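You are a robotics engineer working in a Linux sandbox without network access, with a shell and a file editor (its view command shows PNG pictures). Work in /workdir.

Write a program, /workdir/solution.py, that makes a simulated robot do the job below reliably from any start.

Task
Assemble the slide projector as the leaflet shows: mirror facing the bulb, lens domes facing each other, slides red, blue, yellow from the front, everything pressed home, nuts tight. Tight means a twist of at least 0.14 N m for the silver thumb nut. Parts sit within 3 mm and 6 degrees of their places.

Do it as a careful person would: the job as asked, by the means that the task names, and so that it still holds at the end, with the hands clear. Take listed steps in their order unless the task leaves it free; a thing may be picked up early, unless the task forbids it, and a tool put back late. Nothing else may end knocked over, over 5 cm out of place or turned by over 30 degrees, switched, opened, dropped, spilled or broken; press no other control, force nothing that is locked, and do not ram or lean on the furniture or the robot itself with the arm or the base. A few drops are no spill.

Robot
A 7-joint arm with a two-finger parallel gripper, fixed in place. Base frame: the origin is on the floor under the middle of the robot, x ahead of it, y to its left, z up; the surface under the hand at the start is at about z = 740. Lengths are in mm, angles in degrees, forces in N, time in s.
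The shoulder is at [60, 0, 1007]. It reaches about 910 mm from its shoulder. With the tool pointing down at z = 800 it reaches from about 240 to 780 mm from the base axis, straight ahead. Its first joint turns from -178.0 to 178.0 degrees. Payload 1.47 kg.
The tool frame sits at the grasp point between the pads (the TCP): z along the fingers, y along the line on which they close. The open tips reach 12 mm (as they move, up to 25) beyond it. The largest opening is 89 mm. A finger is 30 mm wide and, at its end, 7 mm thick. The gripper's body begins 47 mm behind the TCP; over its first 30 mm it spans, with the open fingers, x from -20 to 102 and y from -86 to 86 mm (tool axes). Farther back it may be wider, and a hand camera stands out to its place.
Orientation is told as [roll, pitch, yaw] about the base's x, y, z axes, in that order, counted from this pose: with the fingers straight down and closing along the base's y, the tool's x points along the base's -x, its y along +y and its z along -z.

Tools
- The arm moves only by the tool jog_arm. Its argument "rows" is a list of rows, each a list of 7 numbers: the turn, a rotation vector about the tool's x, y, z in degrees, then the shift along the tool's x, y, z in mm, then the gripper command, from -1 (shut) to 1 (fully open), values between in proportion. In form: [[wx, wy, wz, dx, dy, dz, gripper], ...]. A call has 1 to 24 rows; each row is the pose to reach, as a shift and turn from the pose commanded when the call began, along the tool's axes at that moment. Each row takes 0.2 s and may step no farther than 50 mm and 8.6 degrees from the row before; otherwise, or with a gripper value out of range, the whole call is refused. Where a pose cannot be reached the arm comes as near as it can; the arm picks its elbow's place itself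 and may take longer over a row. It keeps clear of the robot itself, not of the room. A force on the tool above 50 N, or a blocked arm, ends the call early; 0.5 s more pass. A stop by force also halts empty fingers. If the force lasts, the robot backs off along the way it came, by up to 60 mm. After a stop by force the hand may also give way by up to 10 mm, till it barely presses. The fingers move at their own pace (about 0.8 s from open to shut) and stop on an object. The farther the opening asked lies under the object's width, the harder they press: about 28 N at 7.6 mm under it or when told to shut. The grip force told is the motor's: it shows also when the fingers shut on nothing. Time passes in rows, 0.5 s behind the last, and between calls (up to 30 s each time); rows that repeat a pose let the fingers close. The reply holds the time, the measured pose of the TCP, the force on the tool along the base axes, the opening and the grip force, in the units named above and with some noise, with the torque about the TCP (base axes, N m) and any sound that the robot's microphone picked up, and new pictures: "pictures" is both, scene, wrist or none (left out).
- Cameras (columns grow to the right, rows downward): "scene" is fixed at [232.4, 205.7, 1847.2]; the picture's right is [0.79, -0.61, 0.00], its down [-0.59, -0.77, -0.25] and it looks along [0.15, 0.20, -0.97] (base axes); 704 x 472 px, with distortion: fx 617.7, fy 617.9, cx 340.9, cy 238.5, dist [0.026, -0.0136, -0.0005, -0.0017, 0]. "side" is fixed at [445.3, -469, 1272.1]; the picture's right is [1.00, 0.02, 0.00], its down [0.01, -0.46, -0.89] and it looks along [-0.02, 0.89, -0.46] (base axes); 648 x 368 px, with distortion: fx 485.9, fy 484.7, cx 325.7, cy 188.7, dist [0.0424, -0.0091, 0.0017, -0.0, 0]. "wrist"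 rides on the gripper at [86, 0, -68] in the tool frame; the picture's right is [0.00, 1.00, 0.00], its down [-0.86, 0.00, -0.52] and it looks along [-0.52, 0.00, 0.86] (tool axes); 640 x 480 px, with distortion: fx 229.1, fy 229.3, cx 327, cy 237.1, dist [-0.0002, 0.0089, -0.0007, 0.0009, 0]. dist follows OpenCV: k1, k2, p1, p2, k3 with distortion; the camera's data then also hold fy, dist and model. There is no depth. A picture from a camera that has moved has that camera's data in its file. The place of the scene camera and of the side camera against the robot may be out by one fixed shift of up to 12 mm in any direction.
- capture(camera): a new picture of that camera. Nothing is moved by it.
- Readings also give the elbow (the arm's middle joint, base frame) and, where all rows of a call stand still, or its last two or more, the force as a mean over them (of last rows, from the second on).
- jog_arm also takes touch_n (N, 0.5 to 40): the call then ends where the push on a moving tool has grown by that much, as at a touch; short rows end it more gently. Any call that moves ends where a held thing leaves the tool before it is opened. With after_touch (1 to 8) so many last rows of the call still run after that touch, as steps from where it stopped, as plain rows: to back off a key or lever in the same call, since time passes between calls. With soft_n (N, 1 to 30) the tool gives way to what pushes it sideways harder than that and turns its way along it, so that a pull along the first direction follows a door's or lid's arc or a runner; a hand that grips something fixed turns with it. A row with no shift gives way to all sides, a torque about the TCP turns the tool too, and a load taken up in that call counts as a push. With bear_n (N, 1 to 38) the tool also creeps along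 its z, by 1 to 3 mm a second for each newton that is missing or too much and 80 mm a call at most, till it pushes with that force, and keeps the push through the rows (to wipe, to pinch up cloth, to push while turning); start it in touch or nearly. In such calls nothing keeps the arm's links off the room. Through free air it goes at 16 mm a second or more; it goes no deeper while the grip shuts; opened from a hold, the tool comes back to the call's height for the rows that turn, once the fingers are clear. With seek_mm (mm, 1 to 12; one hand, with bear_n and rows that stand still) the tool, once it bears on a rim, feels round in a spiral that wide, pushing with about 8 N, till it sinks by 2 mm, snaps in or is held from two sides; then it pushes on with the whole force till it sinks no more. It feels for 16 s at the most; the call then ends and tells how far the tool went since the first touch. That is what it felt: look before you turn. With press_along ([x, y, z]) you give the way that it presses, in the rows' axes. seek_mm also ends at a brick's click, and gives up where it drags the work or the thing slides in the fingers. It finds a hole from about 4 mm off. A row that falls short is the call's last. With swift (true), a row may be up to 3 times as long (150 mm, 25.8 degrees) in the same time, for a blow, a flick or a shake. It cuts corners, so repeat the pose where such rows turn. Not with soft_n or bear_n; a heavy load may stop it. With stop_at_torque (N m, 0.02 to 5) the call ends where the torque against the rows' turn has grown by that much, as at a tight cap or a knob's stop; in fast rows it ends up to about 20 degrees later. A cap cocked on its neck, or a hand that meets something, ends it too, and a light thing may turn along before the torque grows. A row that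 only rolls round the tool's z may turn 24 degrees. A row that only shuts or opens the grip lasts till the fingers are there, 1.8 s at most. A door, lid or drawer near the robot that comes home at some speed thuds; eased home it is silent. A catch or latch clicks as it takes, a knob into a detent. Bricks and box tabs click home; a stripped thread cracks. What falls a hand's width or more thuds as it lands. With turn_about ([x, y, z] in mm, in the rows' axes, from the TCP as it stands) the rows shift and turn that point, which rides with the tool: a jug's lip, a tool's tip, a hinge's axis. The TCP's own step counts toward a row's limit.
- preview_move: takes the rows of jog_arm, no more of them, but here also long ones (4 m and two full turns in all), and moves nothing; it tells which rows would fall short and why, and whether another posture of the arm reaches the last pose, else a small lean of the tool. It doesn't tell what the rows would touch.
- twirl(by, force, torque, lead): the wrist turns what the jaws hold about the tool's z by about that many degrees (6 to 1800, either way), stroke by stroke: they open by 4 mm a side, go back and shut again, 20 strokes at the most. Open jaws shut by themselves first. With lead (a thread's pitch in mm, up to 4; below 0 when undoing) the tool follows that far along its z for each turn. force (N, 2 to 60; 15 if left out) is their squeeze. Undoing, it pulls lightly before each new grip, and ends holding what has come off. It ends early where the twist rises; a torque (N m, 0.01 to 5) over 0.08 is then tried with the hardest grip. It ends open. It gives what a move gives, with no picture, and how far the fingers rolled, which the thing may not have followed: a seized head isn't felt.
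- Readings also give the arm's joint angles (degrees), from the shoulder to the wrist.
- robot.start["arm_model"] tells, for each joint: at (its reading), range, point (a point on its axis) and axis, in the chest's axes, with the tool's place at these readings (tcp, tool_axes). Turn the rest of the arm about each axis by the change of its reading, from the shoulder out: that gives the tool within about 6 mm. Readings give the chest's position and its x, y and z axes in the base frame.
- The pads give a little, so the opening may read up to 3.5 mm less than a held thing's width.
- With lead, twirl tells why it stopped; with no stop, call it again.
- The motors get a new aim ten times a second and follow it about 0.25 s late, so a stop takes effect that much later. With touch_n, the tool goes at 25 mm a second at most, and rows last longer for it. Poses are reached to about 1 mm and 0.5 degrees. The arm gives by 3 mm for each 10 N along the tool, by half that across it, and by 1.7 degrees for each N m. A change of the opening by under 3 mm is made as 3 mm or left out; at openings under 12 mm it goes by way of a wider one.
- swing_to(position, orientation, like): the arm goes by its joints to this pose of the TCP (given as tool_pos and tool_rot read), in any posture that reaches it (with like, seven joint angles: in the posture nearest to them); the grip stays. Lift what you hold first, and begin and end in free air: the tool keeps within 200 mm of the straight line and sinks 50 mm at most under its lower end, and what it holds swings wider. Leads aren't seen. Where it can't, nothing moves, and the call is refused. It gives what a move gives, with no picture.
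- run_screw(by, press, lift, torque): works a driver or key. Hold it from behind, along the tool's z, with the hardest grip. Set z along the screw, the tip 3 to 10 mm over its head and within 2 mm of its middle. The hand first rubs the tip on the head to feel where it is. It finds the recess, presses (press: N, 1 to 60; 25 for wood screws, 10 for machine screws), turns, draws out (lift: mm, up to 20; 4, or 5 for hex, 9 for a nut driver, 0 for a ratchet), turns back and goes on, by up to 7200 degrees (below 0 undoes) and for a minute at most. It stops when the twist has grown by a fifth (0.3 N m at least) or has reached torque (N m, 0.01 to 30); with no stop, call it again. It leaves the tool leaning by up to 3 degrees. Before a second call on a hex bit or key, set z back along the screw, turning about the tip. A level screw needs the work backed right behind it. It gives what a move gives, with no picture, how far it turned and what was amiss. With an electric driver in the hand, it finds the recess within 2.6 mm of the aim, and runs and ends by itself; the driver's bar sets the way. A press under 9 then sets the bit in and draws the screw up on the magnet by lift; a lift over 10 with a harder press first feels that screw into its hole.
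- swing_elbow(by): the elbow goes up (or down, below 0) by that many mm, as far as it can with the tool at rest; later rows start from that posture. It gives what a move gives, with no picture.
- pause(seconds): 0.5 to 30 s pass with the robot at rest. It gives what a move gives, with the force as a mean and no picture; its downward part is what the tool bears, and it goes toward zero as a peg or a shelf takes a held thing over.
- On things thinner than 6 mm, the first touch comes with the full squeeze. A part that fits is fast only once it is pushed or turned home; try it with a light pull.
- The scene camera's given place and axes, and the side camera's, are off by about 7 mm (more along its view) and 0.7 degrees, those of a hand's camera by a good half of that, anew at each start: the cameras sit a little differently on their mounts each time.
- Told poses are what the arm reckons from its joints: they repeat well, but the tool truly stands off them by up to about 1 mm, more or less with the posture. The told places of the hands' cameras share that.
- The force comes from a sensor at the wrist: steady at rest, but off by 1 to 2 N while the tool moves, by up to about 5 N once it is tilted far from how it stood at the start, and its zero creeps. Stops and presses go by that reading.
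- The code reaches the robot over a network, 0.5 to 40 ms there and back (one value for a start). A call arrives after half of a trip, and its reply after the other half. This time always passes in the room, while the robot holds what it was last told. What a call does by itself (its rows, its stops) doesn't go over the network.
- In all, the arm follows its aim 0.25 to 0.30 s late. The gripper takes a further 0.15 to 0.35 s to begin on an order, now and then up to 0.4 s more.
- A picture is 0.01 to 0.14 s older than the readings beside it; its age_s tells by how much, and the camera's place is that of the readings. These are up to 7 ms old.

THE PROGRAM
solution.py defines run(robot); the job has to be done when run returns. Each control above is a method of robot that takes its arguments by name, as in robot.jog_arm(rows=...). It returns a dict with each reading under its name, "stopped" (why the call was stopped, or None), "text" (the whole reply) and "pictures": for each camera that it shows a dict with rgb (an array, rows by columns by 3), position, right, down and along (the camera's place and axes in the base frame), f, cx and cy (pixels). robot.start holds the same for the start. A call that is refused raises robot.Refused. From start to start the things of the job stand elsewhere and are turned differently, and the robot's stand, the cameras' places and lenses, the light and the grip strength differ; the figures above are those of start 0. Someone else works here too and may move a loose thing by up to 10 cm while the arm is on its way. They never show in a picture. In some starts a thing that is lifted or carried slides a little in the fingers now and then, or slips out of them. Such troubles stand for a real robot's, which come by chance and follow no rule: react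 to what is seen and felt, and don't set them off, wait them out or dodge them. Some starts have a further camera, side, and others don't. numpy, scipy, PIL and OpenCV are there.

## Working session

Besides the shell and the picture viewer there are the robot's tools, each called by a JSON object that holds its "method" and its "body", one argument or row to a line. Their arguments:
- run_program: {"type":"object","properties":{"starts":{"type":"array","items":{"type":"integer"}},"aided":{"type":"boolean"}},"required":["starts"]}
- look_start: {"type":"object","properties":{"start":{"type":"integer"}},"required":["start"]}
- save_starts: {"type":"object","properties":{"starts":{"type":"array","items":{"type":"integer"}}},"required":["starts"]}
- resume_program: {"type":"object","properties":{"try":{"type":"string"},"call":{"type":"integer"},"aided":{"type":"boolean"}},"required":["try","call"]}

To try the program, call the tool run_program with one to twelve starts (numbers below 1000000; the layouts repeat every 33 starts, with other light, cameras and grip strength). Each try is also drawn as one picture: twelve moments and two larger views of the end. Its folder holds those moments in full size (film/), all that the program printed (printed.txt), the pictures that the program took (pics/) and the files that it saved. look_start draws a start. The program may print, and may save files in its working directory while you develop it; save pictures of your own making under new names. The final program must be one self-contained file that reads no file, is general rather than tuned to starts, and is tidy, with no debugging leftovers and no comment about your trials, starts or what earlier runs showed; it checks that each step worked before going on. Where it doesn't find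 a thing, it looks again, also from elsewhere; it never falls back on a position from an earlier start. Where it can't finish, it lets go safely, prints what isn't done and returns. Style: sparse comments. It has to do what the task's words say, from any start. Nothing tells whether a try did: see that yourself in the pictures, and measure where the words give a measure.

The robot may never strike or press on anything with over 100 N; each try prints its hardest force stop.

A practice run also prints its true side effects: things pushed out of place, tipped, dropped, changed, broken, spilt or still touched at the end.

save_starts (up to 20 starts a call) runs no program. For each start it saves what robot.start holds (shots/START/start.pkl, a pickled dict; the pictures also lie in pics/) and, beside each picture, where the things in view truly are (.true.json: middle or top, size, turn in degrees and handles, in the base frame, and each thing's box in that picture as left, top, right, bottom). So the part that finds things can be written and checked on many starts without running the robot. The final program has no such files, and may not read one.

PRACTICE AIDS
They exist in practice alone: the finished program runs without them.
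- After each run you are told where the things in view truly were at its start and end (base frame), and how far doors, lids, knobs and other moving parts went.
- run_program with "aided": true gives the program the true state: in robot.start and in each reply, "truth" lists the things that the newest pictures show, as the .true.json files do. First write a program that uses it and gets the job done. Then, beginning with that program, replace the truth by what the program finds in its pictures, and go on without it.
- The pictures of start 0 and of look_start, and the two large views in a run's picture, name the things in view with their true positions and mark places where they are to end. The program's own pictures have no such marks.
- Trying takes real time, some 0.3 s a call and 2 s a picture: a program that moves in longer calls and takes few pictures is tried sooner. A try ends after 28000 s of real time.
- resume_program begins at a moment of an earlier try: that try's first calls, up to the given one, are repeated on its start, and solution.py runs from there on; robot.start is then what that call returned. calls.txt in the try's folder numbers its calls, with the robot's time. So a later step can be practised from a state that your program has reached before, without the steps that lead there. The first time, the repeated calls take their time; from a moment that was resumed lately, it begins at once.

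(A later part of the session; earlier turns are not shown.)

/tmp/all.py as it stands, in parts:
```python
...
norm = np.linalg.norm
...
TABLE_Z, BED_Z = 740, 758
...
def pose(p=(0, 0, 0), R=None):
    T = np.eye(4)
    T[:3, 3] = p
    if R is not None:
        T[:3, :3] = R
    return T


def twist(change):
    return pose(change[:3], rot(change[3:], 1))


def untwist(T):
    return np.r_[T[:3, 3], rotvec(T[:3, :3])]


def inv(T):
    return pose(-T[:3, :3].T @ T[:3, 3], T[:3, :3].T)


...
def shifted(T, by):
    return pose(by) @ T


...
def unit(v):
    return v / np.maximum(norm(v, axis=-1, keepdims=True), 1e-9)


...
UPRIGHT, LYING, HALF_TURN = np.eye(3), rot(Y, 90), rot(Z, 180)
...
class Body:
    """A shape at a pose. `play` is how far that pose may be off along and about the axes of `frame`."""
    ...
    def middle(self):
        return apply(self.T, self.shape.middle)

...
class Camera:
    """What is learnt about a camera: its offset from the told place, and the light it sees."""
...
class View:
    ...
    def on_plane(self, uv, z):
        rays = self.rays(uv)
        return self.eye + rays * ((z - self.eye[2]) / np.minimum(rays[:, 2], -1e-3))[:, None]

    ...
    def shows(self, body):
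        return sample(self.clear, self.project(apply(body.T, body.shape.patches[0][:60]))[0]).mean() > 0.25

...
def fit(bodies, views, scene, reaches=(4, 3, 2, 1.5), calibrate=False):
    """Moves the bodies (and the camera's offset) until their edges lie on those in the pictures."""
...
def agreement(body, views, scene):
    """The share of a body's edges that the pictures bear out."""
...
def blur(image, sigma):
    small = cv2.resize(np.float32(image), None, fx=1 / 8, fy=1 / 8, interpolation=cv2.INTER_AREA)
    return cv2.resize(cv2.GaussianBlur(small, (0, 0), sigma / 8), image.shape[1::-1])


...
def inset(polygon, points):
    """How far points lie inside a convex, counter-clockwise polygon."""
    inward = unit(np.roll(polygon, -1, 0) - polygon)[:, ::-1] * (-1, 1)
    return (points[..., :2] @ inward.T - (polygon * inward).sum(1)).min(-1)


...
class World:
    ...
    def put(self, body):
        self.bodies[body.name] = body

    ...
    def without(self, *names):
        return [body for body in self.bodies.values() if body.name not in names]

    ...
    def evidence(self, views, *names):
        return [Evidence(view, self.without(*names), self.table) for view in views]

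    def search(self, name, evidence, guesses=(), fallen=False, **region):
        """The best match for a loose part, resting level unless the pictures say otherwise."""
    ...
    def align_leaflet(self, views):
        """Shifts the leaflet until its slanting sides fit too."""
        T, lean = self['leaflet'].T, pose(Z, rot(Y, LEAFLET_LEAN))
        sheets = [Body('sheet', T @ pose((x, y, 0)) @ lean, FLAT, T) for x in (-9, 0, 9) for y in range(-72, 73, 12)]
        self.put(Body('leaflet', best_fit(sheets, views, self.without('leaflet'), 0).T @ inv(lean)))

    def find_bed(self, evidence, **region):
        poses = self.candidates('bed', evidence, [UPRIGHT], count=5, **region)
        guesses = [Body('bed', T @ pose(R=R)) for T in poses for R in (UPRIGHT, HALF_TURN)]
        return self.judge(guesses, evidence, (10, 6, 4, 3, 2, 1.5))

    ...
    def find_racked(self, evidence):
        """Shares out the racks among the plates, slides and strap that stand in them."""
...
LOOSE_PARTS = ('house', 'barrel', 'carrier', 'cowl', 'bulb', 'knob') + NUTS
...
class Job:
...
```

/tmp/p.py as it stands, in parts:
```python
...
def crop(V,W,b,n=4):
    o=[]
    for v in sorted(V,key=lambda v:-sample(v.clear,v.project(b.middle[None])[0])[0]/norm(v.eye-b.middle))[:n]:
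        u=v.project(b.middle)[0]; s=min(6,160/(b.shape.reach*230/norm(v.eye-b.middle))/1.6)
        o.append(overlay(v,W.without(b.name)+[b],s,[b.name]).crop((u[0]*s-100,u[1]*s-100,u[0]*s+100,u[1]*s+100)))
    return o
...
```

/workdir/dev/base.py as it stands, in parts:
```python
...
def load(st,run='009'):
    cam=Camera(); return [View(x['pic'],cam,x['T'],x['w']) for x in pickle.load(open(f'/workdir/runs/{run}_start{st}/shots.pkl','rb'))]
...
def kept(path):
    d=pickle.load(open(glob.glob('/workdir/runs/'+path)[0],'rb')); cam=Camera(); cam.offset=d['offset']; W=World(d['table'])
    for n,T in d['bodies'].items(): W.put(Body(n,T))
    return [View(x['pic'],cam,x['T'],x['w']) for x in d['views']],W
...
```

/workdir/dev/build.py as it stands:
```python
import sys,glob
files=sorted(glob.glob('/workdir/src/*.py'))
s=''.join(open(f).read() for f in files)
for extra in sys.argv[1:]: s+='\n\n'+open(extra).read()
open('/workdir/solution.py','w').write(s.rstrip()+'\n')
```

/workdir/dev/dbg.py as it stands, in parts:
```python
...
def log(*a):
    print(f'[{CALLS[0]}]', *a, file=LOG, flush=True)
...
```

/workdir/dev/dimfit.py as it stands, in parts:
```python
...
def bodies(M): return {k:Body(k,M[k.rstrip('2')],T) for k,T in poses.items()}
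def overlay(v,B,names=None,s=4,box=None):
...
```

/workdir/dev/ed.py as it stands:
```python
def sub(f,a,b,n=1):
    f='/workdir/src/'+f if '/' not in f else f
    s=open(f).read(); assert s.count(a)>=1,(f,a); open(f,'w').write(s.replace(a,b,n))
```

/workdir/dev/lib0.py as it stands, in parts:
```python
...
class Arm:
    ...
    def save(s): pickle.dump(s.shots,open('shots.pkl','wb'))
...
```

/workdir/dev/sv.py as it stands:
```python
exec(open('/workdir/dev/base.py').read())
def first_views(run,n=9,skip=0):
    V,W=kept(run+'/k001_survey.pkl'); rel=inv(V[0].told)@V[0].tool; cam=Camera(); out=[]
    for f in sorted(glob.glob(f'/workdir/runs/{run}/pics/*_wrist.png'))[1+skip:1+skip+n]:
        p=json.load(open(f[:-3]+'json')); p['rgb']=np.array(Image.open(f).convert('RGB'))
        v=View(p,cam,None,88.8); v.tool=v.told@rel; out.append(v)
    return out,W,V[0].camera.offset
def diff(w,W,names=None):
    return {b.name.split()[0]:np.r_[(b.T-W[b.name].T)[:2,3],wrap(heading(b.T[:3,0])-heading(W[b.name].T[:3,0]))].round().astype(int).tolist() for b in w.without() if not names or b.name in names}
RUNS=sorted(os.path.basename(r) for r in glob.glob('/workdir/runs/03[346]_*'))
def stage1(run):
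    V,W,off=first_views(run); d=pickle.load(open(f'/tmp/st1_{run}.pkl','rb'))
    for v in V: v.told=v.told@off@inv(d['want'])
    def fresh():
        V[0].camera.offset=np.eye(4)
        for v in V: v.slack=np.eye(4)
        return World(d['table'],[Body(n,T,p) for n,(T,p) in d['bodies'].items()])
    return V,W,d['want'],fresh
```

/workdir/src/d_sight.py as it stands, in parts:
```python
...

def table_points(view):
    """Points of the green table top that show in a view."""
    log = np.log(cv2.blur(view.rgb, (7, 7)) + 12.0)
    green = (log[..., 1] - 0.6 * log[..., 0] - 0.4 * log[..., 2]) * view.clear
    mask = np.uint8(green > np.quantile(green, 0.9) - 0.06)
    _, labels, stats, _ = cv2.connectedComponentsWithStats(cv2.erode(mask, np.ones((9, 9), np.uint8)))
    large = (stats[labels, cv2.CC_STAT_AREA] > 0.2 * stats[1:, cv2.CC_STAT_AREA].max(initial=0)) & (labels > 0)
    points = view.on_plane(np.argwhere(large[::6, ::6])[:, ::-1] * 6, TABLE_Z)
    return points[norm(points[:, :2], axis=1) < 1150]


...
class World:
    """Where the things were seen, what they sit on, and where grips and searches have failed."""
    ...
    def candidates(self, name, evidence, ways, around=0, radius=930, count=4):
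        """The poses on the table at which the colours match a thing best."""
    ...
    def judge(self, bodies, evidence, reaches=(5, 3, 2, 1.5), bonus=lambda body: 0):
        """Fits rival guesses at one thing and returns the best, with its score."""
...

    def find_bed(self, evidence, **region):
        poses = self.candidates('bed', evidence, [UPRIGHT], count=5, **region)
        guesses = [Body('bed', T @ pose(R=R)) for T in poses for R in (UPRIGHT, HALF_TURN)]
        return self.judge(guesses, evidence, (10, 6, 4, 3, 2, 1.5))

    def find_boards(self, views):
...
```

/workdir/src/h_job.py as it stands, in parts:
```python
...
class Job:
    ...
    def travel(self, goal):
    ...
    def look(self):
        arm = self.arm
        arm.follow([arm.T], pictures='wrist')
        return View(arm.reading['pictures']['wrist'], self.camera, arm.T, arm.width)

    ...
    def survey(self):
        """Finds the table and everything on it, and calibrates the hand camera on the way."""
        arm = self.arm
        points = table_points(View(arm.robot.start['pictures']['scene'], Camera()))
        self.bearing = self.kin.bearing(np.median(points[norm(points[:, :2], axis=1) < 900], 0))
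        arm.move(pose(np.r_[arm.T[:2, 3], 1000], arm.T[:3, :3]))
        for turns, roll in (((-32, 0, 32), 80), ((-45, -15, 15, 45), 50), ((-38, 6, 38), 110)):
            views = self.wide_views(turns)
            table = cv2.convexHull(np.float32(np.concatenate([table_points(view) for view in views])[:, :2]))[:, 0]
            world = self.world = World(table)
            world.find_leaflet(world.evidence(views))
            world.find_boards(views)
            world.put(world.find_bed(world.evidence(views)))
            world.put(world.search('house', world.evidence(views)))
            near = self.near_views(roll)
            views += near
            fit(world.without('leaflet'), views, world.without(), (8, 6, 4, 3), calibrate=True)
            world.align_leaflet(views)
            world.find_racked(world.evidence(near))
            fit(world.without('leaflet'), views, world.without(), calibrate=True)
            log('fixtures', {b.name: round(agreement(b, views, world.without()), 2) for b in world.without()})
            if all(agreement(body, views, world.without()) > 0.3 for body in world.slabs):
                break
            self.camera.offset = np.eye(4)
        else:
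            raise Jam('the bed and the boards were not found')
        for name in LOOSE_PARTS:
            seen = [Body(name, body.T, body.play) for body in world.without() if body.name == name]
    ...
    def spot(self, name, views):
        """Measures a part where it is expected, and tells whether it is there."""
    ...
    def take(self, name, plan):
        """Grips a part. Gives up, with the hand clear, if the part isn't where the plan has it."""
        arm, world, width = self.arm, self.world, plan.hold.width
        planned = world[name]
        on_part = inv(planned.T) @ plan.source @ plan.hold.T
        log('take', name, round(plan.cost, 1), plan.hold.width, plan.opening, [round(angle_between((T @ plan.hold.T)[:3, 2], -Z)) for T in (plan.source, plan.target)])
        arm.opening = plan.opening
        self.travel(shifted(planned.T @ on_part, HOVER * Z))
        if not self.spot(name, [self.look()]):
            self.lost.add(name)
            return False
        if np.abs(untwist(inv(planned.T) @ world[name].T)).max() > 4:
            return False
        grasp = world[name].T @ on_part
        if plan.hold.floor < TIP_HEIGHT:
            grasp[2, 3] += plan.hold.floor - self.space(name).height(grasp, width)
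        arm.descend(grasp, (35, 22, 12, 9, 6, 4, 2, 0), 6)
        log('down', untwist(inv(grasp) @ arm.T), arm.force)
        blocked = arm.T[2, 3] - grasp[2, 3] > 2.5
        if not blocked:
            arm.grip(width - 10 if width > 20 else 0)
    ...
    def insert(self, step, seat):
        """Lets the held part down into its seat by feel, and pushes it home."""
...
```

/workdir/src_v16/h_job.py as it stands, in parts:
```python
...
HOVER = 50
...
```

```bash
cd /workdir; cat > /tmp/s4.py <<'E'
exec(open('/workdir/dev/sv.py').read())
k=int(sys.argv[1])
for run in RUNS[k::2]:
    V,W,want,fresh=stage1(run); o=[]
    w=fresh(); t=time.time()
    fit(w.boards,V,w.without(),(24,24,20,16,12,8),calibrate=True)
    fit(w.without('leaflet'),V,w.without(),(16,12,8,6,4,3),calibrate=True)
    w.align_leaflet(V)
    w.find_racked(w.evidence(V[3:]))
    a=diff(w,W,['leaflet','bed','house']); t1=time.time()
    w.put(w.find_bed(w.evidence(V,'bed'))); t2=time.time()
    fit(w.without('leaflet'),V,w.without(),calibrate=True)
    e=untwist(inv(want)@V[0].camera.offset)
    print(run,f'{norm(e[:3]):4.1f}/{norm(e[3:]):.1f}',a,diff(w,W,['bed']),np.array([agreement(b,V,w.without()) for b in w.slabs]),round(t1-t),round(t2-t1),flush=True)
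E
export OMP_NUM_THREADS=1 OPENBLAS_NUM_THREADS=1; (python3 /tmp/s4.py 0 > /tmp/o1 2>&1 & python3 /tmp/s4.py 1 > /tmp/o2 2>&1; wait); cat /tmp/o1 /tmp/o2 | sort | tr -d "'" | cut -c10-
```

```text
110  0.4/0.0 {leaflet: [0, 0, 0], bed: [0, 0, 0], house: [0, 0, 0]} {bed: [0, 0, 0]} [0.54 0.55 0.52] 6 8
111  0.2/0.0 {leaflet: [0, 0, 0], bed: [0, 0, 0], house: [0, 0, 0]} {bed: [0, 0, 0]} [0.43 0.53 0.4 ] 6 8
112  0.2/0.0 {leaflet: [0, 0, 0], bed: [0, 0, 0], house: [0, 0, 0]} {bed: [142, 384, 104]} [0.46 0.48 0.1 ] 6 5
113  0.3/0.0 {leaflet: [0, 0, 0], bed: [0, 0, 0], house: [0, 0, 0]} {bed: [0, 0, 0]} [0.53 0.5  0.46] 6 6
114  0.5/0.0 {leaflet: [1, 0, 0], bed: [0, 0, 0], house: [0, 0, 0]} {bed: [0, 0, 0]} [0.58 0.59 0.54] 6 7
115  0.0/0.0 {leaflet: [0, 0, 0], bed: [0, 0, 0], house: [0, 0, 0]} {bed: [0, 0, 0]} [0.55 0.59 0.49] 6 7
116  0.4/0.1 {leaflet: [0, 0, 0], bed: [0, 0, 0], house: [0, 0, 0]} {bed: [0, 0, 0]} [0.48 0.5  0.4 ] 6 7
117  0.2/0.0 {leaflet: [0, 0, 0], bed: [8, 7, 0], house: [0, 0, 0]} {bed: [0, 0, 0]} [0.52 0.56 0.44] 6 7
121  0.3/0.0 {leaflet: [0, 0, 0], bed: [0, 0, 0], house: [0, 0, 0]} {bed: [0, 0, 0]} [0.53 0.51 0.5 ] 6 7
122  0.1/0.0 {leaflet: [0, 0, 0], bed: [0, 0, 0], house: [0, 0, 0]} {bed: [0, 0, 0]} [0.48 0.53 0.41] 6 7
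132  0.3/0.0 {leaflet: [0, 0, 0], bed: [0, 0, 0], house: [0, 0, 0]} {bed: [0, 0, 0]} [0.55 0.58 0.49] 5 6
133  0.3/0.0 {leaflet: [0, -2, 0], bed: [0, 0, 0], house: [0, 0, 0]} {bed: [0, 0, 0]} [0.53 0.53 0.5 ] 5 6
134  0.3/0.0 {leaflet: [1, -1, 0], bed: [0, 0, 0], house: [0, 0, 0]} {bed: [0, 0, 0]} [0.47 0.53 0.43] 6 7
135  0.6/0.1 {leaflet: [1, -2, 0], bed: [0, 0, 0], house: [0, 0, 180]} {bed: [-590, 344, -16]} [0.44 0.48 0.05] 6 5
136  0.1/0.0 {leaflet: [0, 0, 0], bed: [0, 0, 0], house: [0, 0, 0]} {bed: [0, 0, 0]} [0.49 0.55 0.41] 5 5
137  0.4/0.0 {leaflet: [0, 0, 0], bed: [0, 0, 0], house: [0, 0, 0]} {bed: [0, 0, 0]} [0.52 0.49 0.46] 5 6
138  0.1/0.0 {leaflet: [0, 0, 0], bed: [-82, -128, -180], house: [0, 0, 0]} {bed: [0, 0, 0]} [0.63 0.6  0.56] 5 7
139  0.3/0.0 {leaflet: [-1, 0, 0], bed: [-4, 14, 0], house: [0, 0, 0]} {bed: [0, 0, 0]} [0.59 0.57 0.51] 6 7
140  0.3/0.0 {leaflet: [1, 1, 0], bed: [-8, -16, 0], house: [1, 0, 0]} {bed: [0, 0, 0]} [0.52 0.57 0.48] 6 6
141  0.1/0.0 {leaflet: [0, 0, 0], bed: [0, 0, 0], house: [0, 3, 179]} {bed: [0, 0, 0]} [0.57 0.59 0.59] 6 6
142  0.4/0.0 {leaflet: [0, 0, 0], bed: [0, 0, 0], house: [0, 0, 0]} {bed: [0, 0, 0]} [0.56 0.52 0.48] 6 7
151  0.5/0.0 {leaflet: [0, 0, 0], bed: [0, 0, 0], house: [0, 0, 0]} {bed: [0, 0, 0]} [0.39 0.46 0.35] 6 7
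151  0.1/0.0 {leaflet: [0, 0, 0], bed: [-13, -13, 0], house: [0, 0, 0]} {bed: [0, 0, 0]} [0.39 0.46 0.34] 6 7
152  0.2/0.0 {leaflet: [-1, -2, 0], bed: [0, 0, 0], house: [0, 0, 0]} {bed: [0, 0, 0]} [0.53 0.5  0.5 ] 6 8
153  0.6/0.0 {leaflet: [-1, 0, 0], bed: [0, 0, 0], house: [0, 0, 0]} {bed: [0, 0, 0]} [0.55 0.54 0.51] 6 7
156  0.4/0.0 {leaflet: [0, 0, 0], bed: [0, 0, 0], house: [0, 0, 0]} {bed: [0, 0, 0]} [0.47 0.46 0.38] 6 7
157  0.1/0.0 {leaflet: [0, 2, 0], bed: [2, -16, 0], house: [0, 0, 0]} {bed: [0, 0, 0]} [0.46 0.55 0.43] 6 7
158  0.2/0.0 {leaflet: [0, 0, 0], bed: [0, 0, 0], house: [0, 0, 0]} {bed: [0, 0, 0]} [0.49 0.53 0.49] 6 7
159  0.1/0.0 {leaflet: [0, 1, 0], bed: [0, 0, 0], house: [0, 0, 0]} {bed: [0, 0, 0]} [0.53 0.52 0.48] 6 6
160  0.3/0.0 {leaflet: [0, 0, 0], bed: [0, 0, 0], house: [0, 0, 0]} {bed: [0, 0, 0]} [0.58 0.55 0.55] 5 7
161  0.1/0.0 {leaflet: [10, 2, 0], bed: [-8, 10, 1], house: [0, -1, 0]} {bed: [0, 0, 0]} [0.55 0.56 0.54] 6 7
162  0.0/0.0 {leaflet: [0, 0, 0], bed: [0, 0, 0], house: [0, 0, 0]} {bed: [0, 0, 0]} [0.57 0.58 0.48] 6 7
163  0.1/0.0 {leaflet: [1, -1, 0], bed: [0, 0, 0], house: [0, 0, 0]} {bed: [0, 0, 0]} [0.58 0.59 0.54] 6 7
164  0.2/0.0 {leaflet: [1, 0, 0], bed: [0, 0, 0], house: [0, 0, 0]} {bed: [0, 0, 0]} [0.45 0.48 0.39] 5 7
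```

```bash
cd /workdir; cat > /tmp/s5.py <<'E'
exec(open('/workdir/dev/sv.py').read())
for r in sorted(glob.glob('/workdir/runs/*/k001_survey.pkl')):
    run=r.split('/')[3]
    try: V,W=kept(run+'/k001_survey.pkl')
    except Exception as e: print(run,'x'); continue
    q=[]
    for view in V[:len(V)-6]:
        lg = np.log(cv2.blur(view.rgb, (7, 7)) + 12.0)
        green = (lg[..., 1] - 0.6 * lg[..., 0] - 0.4 * lg[..., 2]) * view.clear
        q.append(np.quantile(green,0.9))
    rect=cv2.minAreaRect(np.float32(W.table))
    print(run[9:],np.array(q),round(inset(W.table,np.zeros(3))),np.round(sorted(rect[1])).astype(int),end=' | ')
E
python3 /tmp/s5.py
```

```text
16 [0.16 0.16 0.15] -296 [ 762 1161] | 16 [0.16 0.16 0.15] -295 [ 762 1164] | 1 [0.16 0.16 0.15] -388 [ 702 1171] | 3 [0.16 0.16 0.16] -390 [ 684 1178] | 33 [0.15 0.15 0.14] -439 [ 665 1187] | 34 [0.14 0.15 0.14] -389 [ 704 1167] | 35 [0.13 0.14 0.14] -494 [ 543 1182] | 39 [0.15 0.16 0.15] -295 [ 783 1190] | 40 [0.16 0.16 0.16] -497 [ 537 1175] | 46 [0.12 0.13 0.13] -390 [ 705 1184] | 57 [0.16 0.17 0.16] -442 [ 668 1179] | 59 [0.15 0.16 0.16] -343 [ 721 1174] | 33 [0.15 0.15 0.14] -439 [ 657 1188] | 35 [0.13 0.14 0.14] -494 [ 537 1182] | 40 [0.16 0.16 0.16] -497 [ 544 1176] | 46 [0.12 0.13 0.13] -343 [ 712 1182] | 37 [0.15 0.16 0.15] -294 [ 785 1183] | 38 [0.15 0.16 0.15] -383 [ 710 1218] | 41 [0.16 0.17 0.16] -435 [ 649 1182] | 46 [0.12 0.13 0.13] -343 [ 706 1185] | 10 [0.16 0.16 0.15] -445 [ 600 1183] | 12 [0.16 0.16 0.15 0.15] -335 [ 754 1178] | 14 [0.16 0.17 0.16] -395 [ 662 1181] | 15 [0.16 0.16 0.15] -389 [ 720 1159] | 17 [0.16 0.15 0.15] -336 [ 649 1202] | 4 [0.16 0.16 0.15] -291 [ 691 1180] | 5 [0.16 0.16 0.16] -389 [ 715 1171] | 8 [0.17 0.17 0.17] -442 [ 642 1180] | 18 [0.16 0.16 0.16] -296 [ 755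 1182] | 22 [0.16 0.16 0.16] -384 [ 697 1180] | 23 [0.17 0.17 0.16] -343 [ 753 1182] | 25 [0.15 0.15 0.15] -295 [ 763 1175] | 27 [0.16 0.16 0.15] -388 [ 599 1197] | 28 [0.16 0.16 0.15] -338 [ 740 1198] | 29 [0.15 0.15 0.14] -339 [ 746 1180] | 43 [0.15 0.15 0.14] -435 [ 600 1187] | 31 [0.16 0.16 0.16 0.15] -337 [ 741 1197] | 32 [0.17 0.17 0.18 0.17] -294 [ 766 1187] | 61 [0.17 0.18 0.17 0.17] -338 [ 776 1185] | 62 [0.17 0.17 0.16] -334 [ 762 1179] | 66 [0.17 0.17 0.16] -440 [ 660 1176] | 67 [0.16 0.16 0.15] -394 [ 698 1155] | 69 [0.16 0.17 0.16] -394 [ 679 1177] | 72 [0.16 0.17 0.17] -292 [ 697 1181] | 75 [0.16 0.17 0.16] -336 [ 774 1221] | 77 [0.15 0.15 0.14] -443 [ 607 1163] | 79 [0.14 0.15 0.14] -332 [ 748 1209] | 82 [0.16 0.16 0.15] -291 [ 785 1189] | 82 [0.15 0.16 0.15] -291 [ 786 1189] | 68 [0.17 0.17 0.16] -491 [ 557 1177] | 77 [0.15 0.15 0.14] -443 [ 613 1162] | 82 [0.15 0.16 0.15] -291 [ 787 1188] | 69 [0.16 0.17 0.16] -392 [ 683 1174] | 101 [0.16 0.16 0.15] -497 [ 570 1187] | 106 [0.16 0.16 0.16] -497 [ 550 1177] | 70 [0.15 0.15 0.15 0.14] -293 [ 777 1180] | 74 [0.17 0.16 0.15] -435 [ 570 1179] | 76 [0.16 0.16 0.15] -441 [ 623 1163] | 85 [0.16 0.16 0.16] -340 [ 747 1197] | 86 [0.16 0.16 0.15] -393 [ 649 1175] | 87 [0.15 0.16 0.16] -387 [ 696 1175] | 110 [0.17 0.17 0.16] -441 [ 619 1178] | 111 [0.16 0.16 0.15] -341 [ 713 1167] | 112 [0.17 0.17 0.17] -343 [ 726 1179] | 113 [0.15 0.16 0.15] -386 [ 664 1183] | 114 [0.16 0.16 0.16] -394 [ 655 1181] | 115 [0.18 0.18 0.17] -292 [ 792 1201] | 116 [0.13 0.14 0.14 0.13] -334 [ 725 1171] | 117 [0.15 0.15 0.14] -298 [ 774 1180] | 121 [0.17 0.18 0.17] -382 [ 706 1179] | 122 [0.17 0.17 0.16] -335 [ 752 1181] | 132 [0.13 0.13 0.12] -444 [ 660 1178] | 133 [0.16 0.16 0.15] -394 [ 699 1181] | 134 [0.18 0.18 0.18] -486 [ 570 1174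] | 135 [0.14 0.14 0.13] -392 [ 647 1190] | 136 [0.16 0.16 0.15] -290 [ 797 1192] | 137 [0.16 0.16 0.16] -397 [ 646 1160] | 138 [0.18 0.18 0.17] -287 [ 794 1202] | 139 [0.16 0.17 0.16] -488 [ 549 1184] | 140 [0.15 0.16 0.16 0.15] -431 [ 645 1154] | 141 [0.17 0.17 0.16] -340 [ 720 1182] | 142 [0.16 0.17 0.16] -437 [ 654 1162] | 151 [0.16 0.16 0.16] -335 [ 736 1177] | 151 [0.16 0.16 0.16] -336 [ 740 1178] | 152 [0.16 0.16 0.16 0.15] -399 [ 672 1197] | 153 [0.16 0.15 0.15] -393 [ 654 1188] | 156 [0.16 0.17 0.16] -447 [ 606 1161] | 157 [0.16 0.16 0.16 0.15] -284 [ 762 1166] | 158 [0.18 0.18 0.17] -335 [ 762 1178] | 159 [0.17 0.17 0.17 0.16] -390 [ 691 1187] | 160 [0.17 0.16 0.16 0.02] 80 [1433 1451] | 161 [0.16 0.16 0.15] -341 [ 748 1186] | 162 [0.16 0.16 0.16] -290 [ 769 1174] | 163 [0.16 0.16 0.16] -336 [ 746 1192] | 164 [0.16 0.16 0.16 0.15] -294 [ 773 1178] | 
```

```bash
cd /workdir; cat > /tmp/e.py <<'E'
import sys; sys.path.insert(0,'dev')
from ed import sub
sub('src/d_sight.py','''def table_points(view):
    """Points of the green table top that show in a view."""
    log = np.log(cv2.blur(view.rgb, (7, 7)) + 12.0)
    green = (log[..., 1] - 0.6 * log[..., 0] - 0.4 * log[..., 2]) * view.clear
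    mask = np.uint8(green > np.quantile(green, 0.9) - 0.06)
    _, labels, stats, _ = cv2.connectedComponentsWithStats(cv2.erode(mask, np.ones((9, 9), np.uint8)))
    large = (stats[labels, cv2.CC_STAT_AREA] > 0.2 * stats[1:, cv2.CC_STAT_AREA].max(initial=0)) & (labels > 0)
    points = view.on_plane(np.argwhere(large[::6, ::6])[:, ::-1] * 6, TABLE_Z)
    return points[norm(points[:, :2], axis=1) < 1150]
''','''def table_points(views):
    """Points of the green table top that show in the views."""
    greens = [np.log(cv2.blur(view.rgb, (7, 7)) + 12.0) @ (-0.6, 1, -0.4) * view.clear for view in views]
    least, found = np.quantile(greens, 0.9) - 0.06, []
    for view, green in zip(views, greens):
        mask = cv2.erode(np.uint8(green > least), np.ones((9, 9), np.uint8))
        _, labels, stats, _ = cv2.connectedComponentsWithStats(mask)
        areas = stats[:, cv2.CC_STAT_AREA]
        large = (areas[labels] > 0.2 * areas[1:].max(initial=mask.size // 20)) & (labels > 0)
        points = view.on_plane(np.argwhere(np.ones_like(large[::6, ::6]))[:, ::-1] * 6, TABLE_Z)
        found.append(points[large[::6, ::6].ravel() & (norm(points[:, :2], axis=1) < 1150)])
    return np.concatenate(found)
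''')
sub('src/d_sight.py','''    def find_bed(self, evidence, **region):
        poses = self.candidates('bed', evidence, [UPRIGHT], count=5, **region)
        guesses = [Body('bed', T @ pose(R=R)) for T in poses for R in (UPRIGHT, HALF_TURN)]
        return self.judge(guesses, evidence, (10, 6, 4, 3, 2, 1.5))
''','''    def find_bed(self, evidence, *poses, **region):
        """The best match for the bed; its long sides fit anywhere along them, so it is slid along those too."""
        poses, reaches = [*poses, *self.candidates('bed', evidence, [UPRIGHT], count=5, **region)], (10, 6, 4, 3, 2, 1.5)
        best = self.judge([Body('bed', T @ pose(R=R)) for T in poses for R in (UPRIGHT, HALF_TURN)], evidence, reaches)
        return self.judge([Body('bed', best.T @ pose(x * X)) for x in range(-60, 61, 15)], evidence, reaches)
''')
sub('src/h_job.py',"table_points(View(arm.robot.start['pictures']['scene'], Camera()))","table_points([View(arm.robot.start['pictures']['scene'], Camera())])")
sub('src/h_job.py','''            table = cv2.convexHull(np.float32(np.concatenate([table_points(view) for view in views])[:, :2]))[:, 0]
            world = self.world = World(table)
''','''            world = self.world = World(cv2.convexHull(np.float32(table_points(views)[:, :2]))[:, 0])
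''')
sub('src/h_job.py','''            fit(world.without('leaflet'), views, world.without(), (8, 6, 4, 3), calibrate=True)
            world.align_leaflet(views)
            world.find_racked(world.evidence(near))
''','''            fit(world.boards, views, world.without(), (24, 24, 20, 16, 12, 8), calibrate=True)
            fit(world.without('leaflet'), views, world.without(), (16, 12, 8, 6, 4, 3), calibrate=True)
            world.align_leaflet(views)
            world.find_racked(world.evidence(near))
            world.put(world.find_bed(world.evidence(views, 'bed'), world['bed'].T))
''')
sub('src/h_job.py','''        arm.opening = plan.opening
        self.travel(shifted(planned.T @ on_part, HOVER * Z))
        if not self.spot(name, [self.look()]):
            self.lost.add(name)
            return False
''','''        arm.opening = plan.opening
        self.lost.add(name)
        self.travel(shifted(planned.T @ on_part, HOVER * Z))
        if not self.spot(name, [self.look()]):
            return False
        self.lost.discard(name)
''')
E
python3 /tmp/e.py; grep -n "table_points" src/*.py
```

```text
src/d_sight.py:73:def table_points(views):
src/h_job.py:91:        points = table_points([View(arm.robot.start['pictures']['scene'], Camera())])
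src/h_job.py:96:            world = self.world = World(cv2.convexHull(np.float32(table_points(views)[:, :2]))[:, 0])
```

```bash
cd /workdir; cat > /tmp/e.py <<'E'
import sys; sys.path.insert(0,'dev')
from ed import sub
sub('src/d_sight.py','''        points = view.on_plane(np.argwhere(np.ones_like(large[::6, ::6]))[:, ::-1] * 6, TABLE_Z)
        found.append(points[large[::6, ::6].ravel() & (norm(points[:, :2], axis=1) < 1150)])
    return np.concatenate(found)
''','''        if large.any():
            found.append(view.on_plane(np.argwhere(large[::6, ::6])[:, ::-1] * 6, TABLE_Z))
    points = np.concatenate(found)
    return points[norm(points[:, :2], axis=1) < 1150]
''')
sub('src/d_sight.py','''        poses, reaches = [*poses, *self.candidates('bed', evidence, [UPRIGHT], count=5, **region)], (10, 6, 4, 3, 2, 1.5)
''','''        poses = [*poses, *self.candidates('bed', evidence, [UPRIGHT], count=5, **region)]
        reaches = (10, 6, 4, 3, 2, 1.5)
''')
E
python3 /tmp/e.py; cat > dev/sv2.py <<'E'
exec(open('/workdir/dev/sv.py').read())
class Stop(Exception): pass
def log(*a): LOGS.append(a)
def keep(*a): pass
def survey(run,V):
    class R: Refused=Stop; start=pickle.load(open(f"/workdir/shots/{int(run.split('start')[1])%33}/start.pkl",'rb'))
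    job=Job(R); job.arm.move=lambda *a,**k:None; calls=[]
    def wide(turns):
        if calls: raise Stop()
        calls.append(1); return list(V[:-6])
    job.wide_views=wide; job.near_views=lambda roll:list(V[-6:])
    job.survey(); return job.world
mode,k=sys.argv[1],int(sys.argv[2])
for i,run in list(enumerate(RUNS))[k::2]:
    LOGS=[]; t=time.time()
    if mode=='second':
        if open(f'/workdir/runs/{run}/log.txt').read().count('fixtures')<2: continue
        V,W,off=first_views(run,10,9)
    else: V,W,off=first_views(run)
    if mode=='hard':
        rng=np.random.default_rng(100+i); want=twist(np.r_[unit(rng.normal(size=3)*(1,1,.6))*rng.uniform(8,14),rng.normal(size=3)*0.45])
        for v in V: v.told=v.told@off@inv(want)
    try: w=survey(run,V)
    except Stop: print(run,'REJECTED',LOGS,flush=True); continue
    bad={b.name:(b.middle.round(),W[b.name].middle.round()) for b in w.without() if norm(b.middle-W[b.name].middle)>(4 if b.name!='leaflet' else 8)}
    print(run,round(time.time()-t),bad,flush=True)
E
export OMP_NUM_THREADS=1 OPENBLAS_NUM_THREADS=1; (python3 dev/sv2.py second 0 > /tmp/o1 2>&1 & python3 dev/sv2.py second 1 > /tmp/o2 2>&1; wait); cat /tmp/o1 /tmp/o2 | sort | tr -d "'" | cut -c10-
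```

```text
116 68 {}
140 62 {}
152 68 {}
157 62 {}
159 62 {}
160 62 {barrel: (array([702., 257., 770.]), array([ 63., -23., 765.])), nut 2: (array([578.,  39., 755.]), array([ 91.,  51., 746.]))}
164 58 {}
```

```bash
cd /workdir; export OMP_NUM_THREADS=1 OPENBLAS_NUM_THREADS=1; (python3 dev/sv2.py hard 0 > /tmp/o1 2>&1 & python3 dev/sv2.py hard 1 > /tmp/o2 2>&1; wait); cat /tmp/o1 /tmp/o2 | sort | tr -d "'" | cut -c10-300 | tr '\n' '|'
```

```text
Still running in the background as job /tmp/bash_jobs.1000/dd68d32724de (pid 8908).
```

```bash
cat /tmp/bash_jobs.1000/dd68d32724de/stdout; cd /workdir; python3 dev/build.py dev/dbg.py
```

```text
110 56 {}|111 56 {}|112 55 {}|113 54 {}|114 55 {}|115 52 {carrier: (array([-28., 859., 761.]), array([540., 244., 770.]))}|116 60 {nut 1: (array([596.,  23., 755.]), array([650., -25., 755.])), nut 2: (array([650., -25., 755.]), array([596.,  23., 755.]))}|117 53 {}|121 56 {}|122 56 {}|132 56 {}|133 55 {}|134 59 {nut 1: (array([649., 640., 746.]), array([729., 119., 754.])), nut 2: (array([638., 653., 745.]), array([768.,  82., 755.]))}|135 60 {}|136 58 {}|137 61 {}|138 59 {}|139 61 {}|140 60 {nut 1: (array([680.,  76., 754.]), array([643., 114., 754.])), nut 2: (array([643., 114., 754.]), array([680.,  76., 755.]))}|141 57 {lens 1: (array([ 45., 576., 779.]), array([-29., 644., 779.])), lens 2: (array([-29., 644., 779.]), array([ 45., 576., 779.]))}|142 57 {}|151 56 {nut 2: (array([608.,   7., 755.]), array([664., -39., 755.]))}|151 55 {}|152 55 {nut 1: (array([603.,  63., 755.]), array([630.,  14., 755.])), nut 2: (array([630.,  14., 755.]), array([602.,  63., 755.]))}|153 58 {}|156 56 {}|157 61 {}|158 57 {}|159 61 {}|160 58 {barrel: (array([703., 257., 770.]), array([ 63., -23., 765.])), nut 1: (array([578.,  39., 754.]), array([636.,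   6., 755.])), nut 2: (array([637.,   6., 754.]), array([ 91.,  51., 746.]))}|161 62 {}|162 62 {}|163 59 {}|164 53 {nut 1: (array([480.,  33., 755.]), array([503.,  -3., 755.])), nut 2: (array([503.,  -3., 755.]), array([480.,  34., 755.]))}|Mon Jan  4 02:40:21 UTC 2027
```

```bash
cd /workdir; cat > /tmp/s6.py <<'E'
src=open('/workdir/dev/sv2.py').read()
exec(src[:src.index('mode,k=')])
for run in sys.argv[1:]:
    i=RUNS.index(run); LOGS=[]
    V,W,off=first_views(run)
    rng=np.random.default_rng(100+i); want=twist(np.r_[unit(rng.normal(size=3)*(1,1,.6))*rng.uniform(8,14),rng.normal(size=3)*0.45])
    for v in V: v.told=v.told@off@inv(want)
    w=survey(run,V)
    print(run,*[l[1:] for l in LOGS if l[0]=='found'],sep='\n  ')
    im=Image.new('RGB',(1920,1170))
    for i,v in enumerate(V): im.paste(overlay(v,w.without(),1,names=LOOSE_PARTS),(i%3*640,i//3*390))
    im.save(f'/tmp/s6_{run}.png')
    pickle.dump((want,w.table,{b.name:b.T for b in w.without()},V[0].camera.offset),open(f'/tmp/s6_{run}.pkl','wb'))
E
export OMP_NUM_THREADS=1 OPENBLAS_NUM_THREADS=1; (python3 /tmp/s6.py 033_start115 034_start151 > /tmp/o1 2>&1 & python3 /tmp/s6.py 034_start134 036_start151 > /tmp/o2 2>&1; wait); cat /tmp/o1 /tmp/o2 | grep -v "house\|cowl\|bulb\|knob"; grep -n "HOMES" -A4 src/b_models.py
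```

```text
033_start115
  ('barrel', array([0.53, 0.43]), array([668.38, 264.14, 765.76]), np.float64(89.5))
  ('carrier', array([0.89, 0.18]), array([-27.94, 858.9 , 761.48]), np.float64(0.0))
  ('nut 1', array([0.81, 0.59]), array([501.55,  42.81, 754.86]), np.float64(0.2))
  ('nut 2', array([0.28, 0.64]), array([539.19,   5.58, 755.12]), np.float64(0.4))
034_start151
  ('barrel', array([1.13, 0.3 ]), array([836.15, 175.93, 764.79]), np.float64(89.9))
  ('carrier', array([1.11, 0.37]), array([608.18, 204.65, 770.29]), np.float64(0.1))
  ('nut 1', array([0.68, 0.54]), array([607.86,   7.1 , 755.11]), np.float64(0.3))
  ('nut 2', array([-0.71,  0.56]), array([607.83,   6.88, 754.55]), np.float64(1.1))
034_start134
  ('barrel', array([0.97, 0.41]), array([857.15, 329.3 , 764.81]), np.float64(89.9))
  ('carrier', array([1.17, 0.44]), array([713.33, 310.94, 770.07]), np.float64(0.1))
  ('nut 1', array([0.72, 0.1 ]), array([648.93, 639.88, 746.21]), np.float64(0.0))
  ('nut 2', array([0.68, 0.16]), array([637.61, 653.67, 744.97]), np.float64(2.7))
036_start151
  ('barrel', array([1.04, 0.3 ]), array([836.35, 176.02, 764.84]), np.float64(89.9))
  ('carrier', array([1.12, 0.36]), array([608.3 , 204.61, 770.26]), np.float64(0.1))
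  ('nut 1', array([0.68, 0.54]), array([607.99,   7.08, 755.16]), np.float64(0.0))
  ('nut 2', array([0.36, 0.45]), array([664.62, -39.49, 755.21]), np.float64(0.0))
132:HOMES = {
133-    'bulb': ('optics board', [pose((102, -85, 11))]),
134-    'carrier': ('slides board', [pose((-95, 45, 9))]),
135-    'strap': ('slides board', [pose(STRAP_RACK)]),
136-    'nut': ('slides board', [pose(peg) for peg in NUT_PEGS]),
```

```bash
cd /workdir; python3 -c "
from PIL import Image
a=Image.open('/tmp/s6_033_start115.png').crop((0,0,1920,390));b=Image.open('/tmp/s6_034_start134.png').crop((0,0,1920,390))
im=Image.new('RGB',(1920,780)); im.paste(a,(0,0)); im.paste(b,(0,390)); im.save('/tmp/x.png')"; grep -h "found nut\|found carrier" runs/033_start115/log.txt runs/034_start134/log.txt
```

```text
[21] found carrier [1.14 0.51] [540.44 244.17 770.47] 0.0
[21] found nut 1 [0.88 0.64] [501.58  42.81 754.93] 0.3
[21] found nut 2 [0.29 0.64] [539.15   5.38 754.6 ] 0.7
[21] found carrier [1.17 0.44] [713.29 310.95 770.35] 0.0
[21] found nut 1 [0.37 0.63] [728.81 118.56 753.74] 1.4
[21] found nut 2 [0.12 0.51] [768.28  82.31 755.16] 0.0
```

View /tmp/x.png

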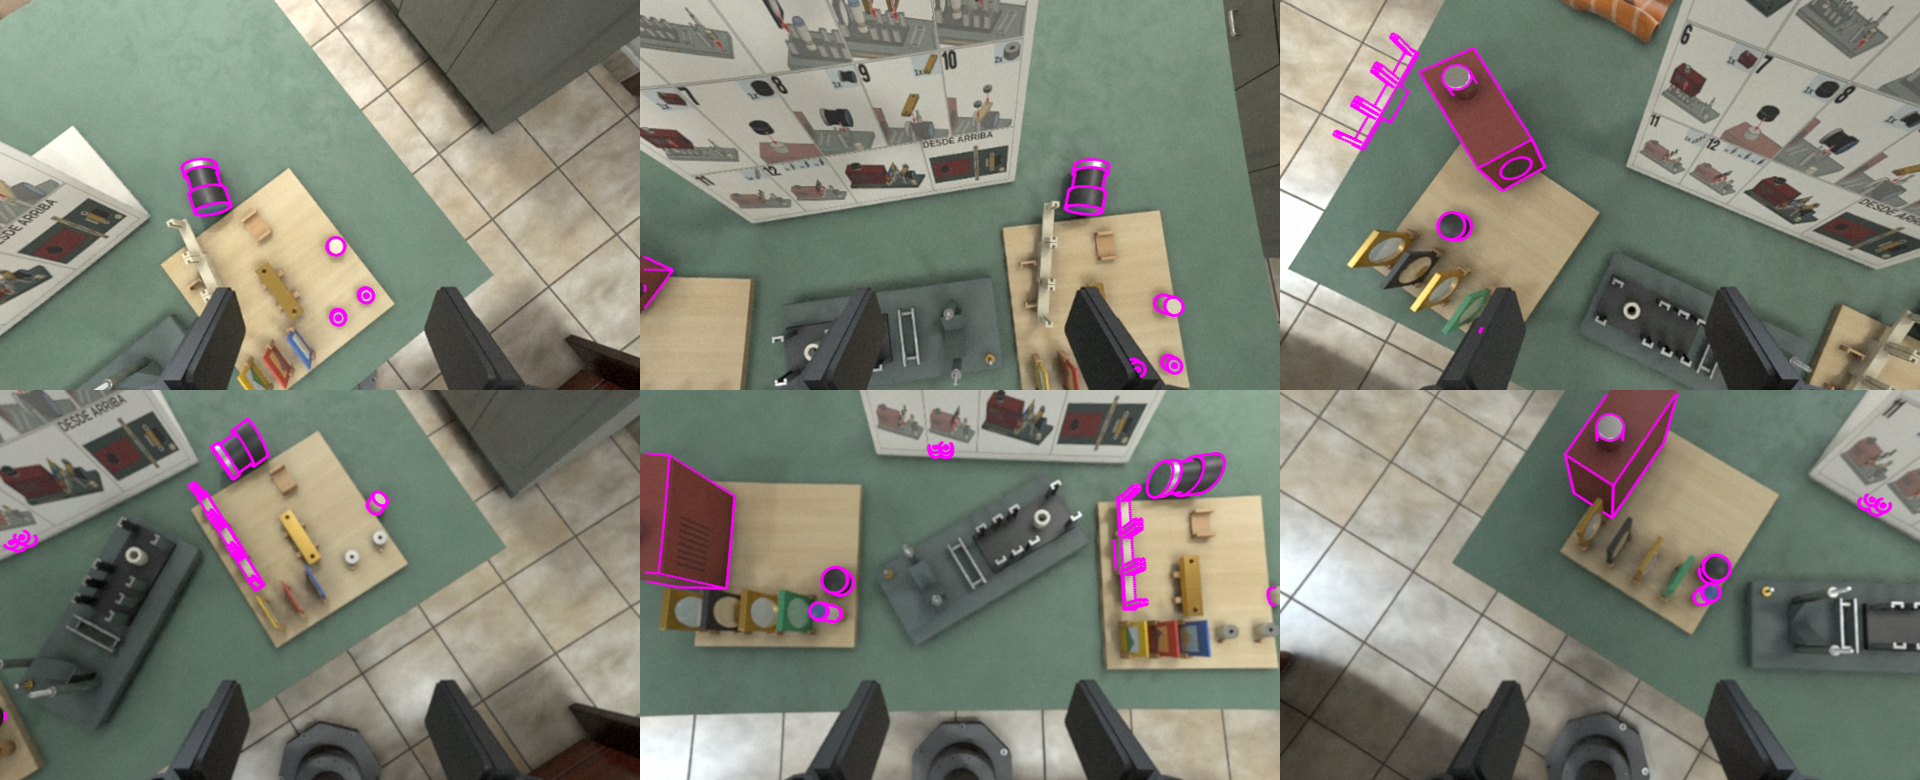

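```bash
cd /workdir; cat > /tmp/s7.py <<'E'
exec(open('/workdir/dev/sv.py').read())
for run,name in (('033_start115','carrier'),('034_start134','nut 1'),('034_start151','nut 2')):
    V,W,off=first_views(run); want,table,B,o=pickle.load(open(f'/tmp/s6_{run}.pkl','rb'))
    for v in V: v.told=v.told@off@inv(want)
    V[0].camera.offset=o
    later=LOOSE_PARTS[LOOSE_PARTS.index(name):]
    w=World(table,[Body(n,T) for n,T in B.items() if n not in later])
    _j=World.judge
    def judge(self,bodies,*a,**k):
        r=_j(self,bodies,*a,**k)
        print('  judge',[(b.middle.round().astype(int).tolist(),round(b.scores[0],2),round(b.match,2),sum(v.shows(b) for v in V)) for b in bodies[:7]])
        return r
    World.judge=judge
    print(run); b=w.search(name,w.evidence(V,name)); print(b.middle)
    World.judge=_j
E
python3 /tmp/s7.py | sed 's/np.float64//g; s/np.int64//g'
```

```text
033_start115
  judge [([501, 241, 770], (-1.42), (0.09), (6)), ([-49, 840, 762], (0.61), (0.11), (2)), ([-12, 897, 762], (0.98), (0.08), (2)), ([-48, 839, 762], (0.91), (0.16), (2))]
  judge [([-48, 839, 762], (0.91), (0.16), (2)), ([-48, 839, 762], (0.9), (0.16), (2)), ([-50, 842, 762], (0.89), (0.14), (2)), ([-46, 840, 762], (0.95), (0.14), (2)), ([-53, 834, 762], (0.93), (0.14), (2)), ([-49, 840, 760], (0.95), (0.16), (2)), ([-48, 839, 762], (0.91), (0.16), (2))]
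  judge [([-48, 839, 762], (0.91), (0.16), (2))]
[-47.67 839.11 761.51]
034_start134
  judge [([717, 114, 755], (-1.07), (0.17), (5)), ([756, 76, 755], (-0.96), (0.13), (4)), ([653, 635, 746], (0.68), (0.09), (7)), ([663, 624, 746], (0.59), (0.1), (7)), ([612, 681, 746], (0.48), (0.11), (4))]
  judge [([653, 635, 746], (0.67), (0.1), (7)), ([652, 637, 746], (0.71), (0.1), (7)), ([654, 632, 746], (0.49), (0.09), (7)), ([649, 634, 746], (0.3), (0.07), (7)), ([655, 633, 746], (0.68), (0.1), (7)), ([655, 636, 744], (0.82), (0.14), (7)), ([653, 635, 746], (0.67), (0.09), (7))]
  judge [([651, 637, 746], (0.68), (0.1), (7))]
[651.48 636.94 746.22]
034_start151
  judge [([608, 7, 755], (-0.72), (0.53), (5)), ([652, -32, 756], (-0.74), (0.13), (4)), ([44, 414, 746], (1.0), (0.08), (3)), ([54, 405, 746], (0.75), (0.08), (3)), ([459, -1, 746], (0.5), (0.08), (3))]
  judge [([608, 7, 755], (-0.72), (0.53), (5)), ([608, 7, 755], (-0.72), (0.53), (5)), ([608, 7, 755], (-0.72), (0.53), (5)), ([608, 7, 755], (-0.72), (0.53), (5)), ([608, 7, 755], (-0.72), (0.54), (5)), ([608, 7, 755], (-0.72), (0.54), (5)), ([608, 7, 755], (-0.71), (0.53), (5))]
  judge [([608, 7, 755], (-0.71), (0.54), (5))]
[607.85   7.1  755.15]
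```

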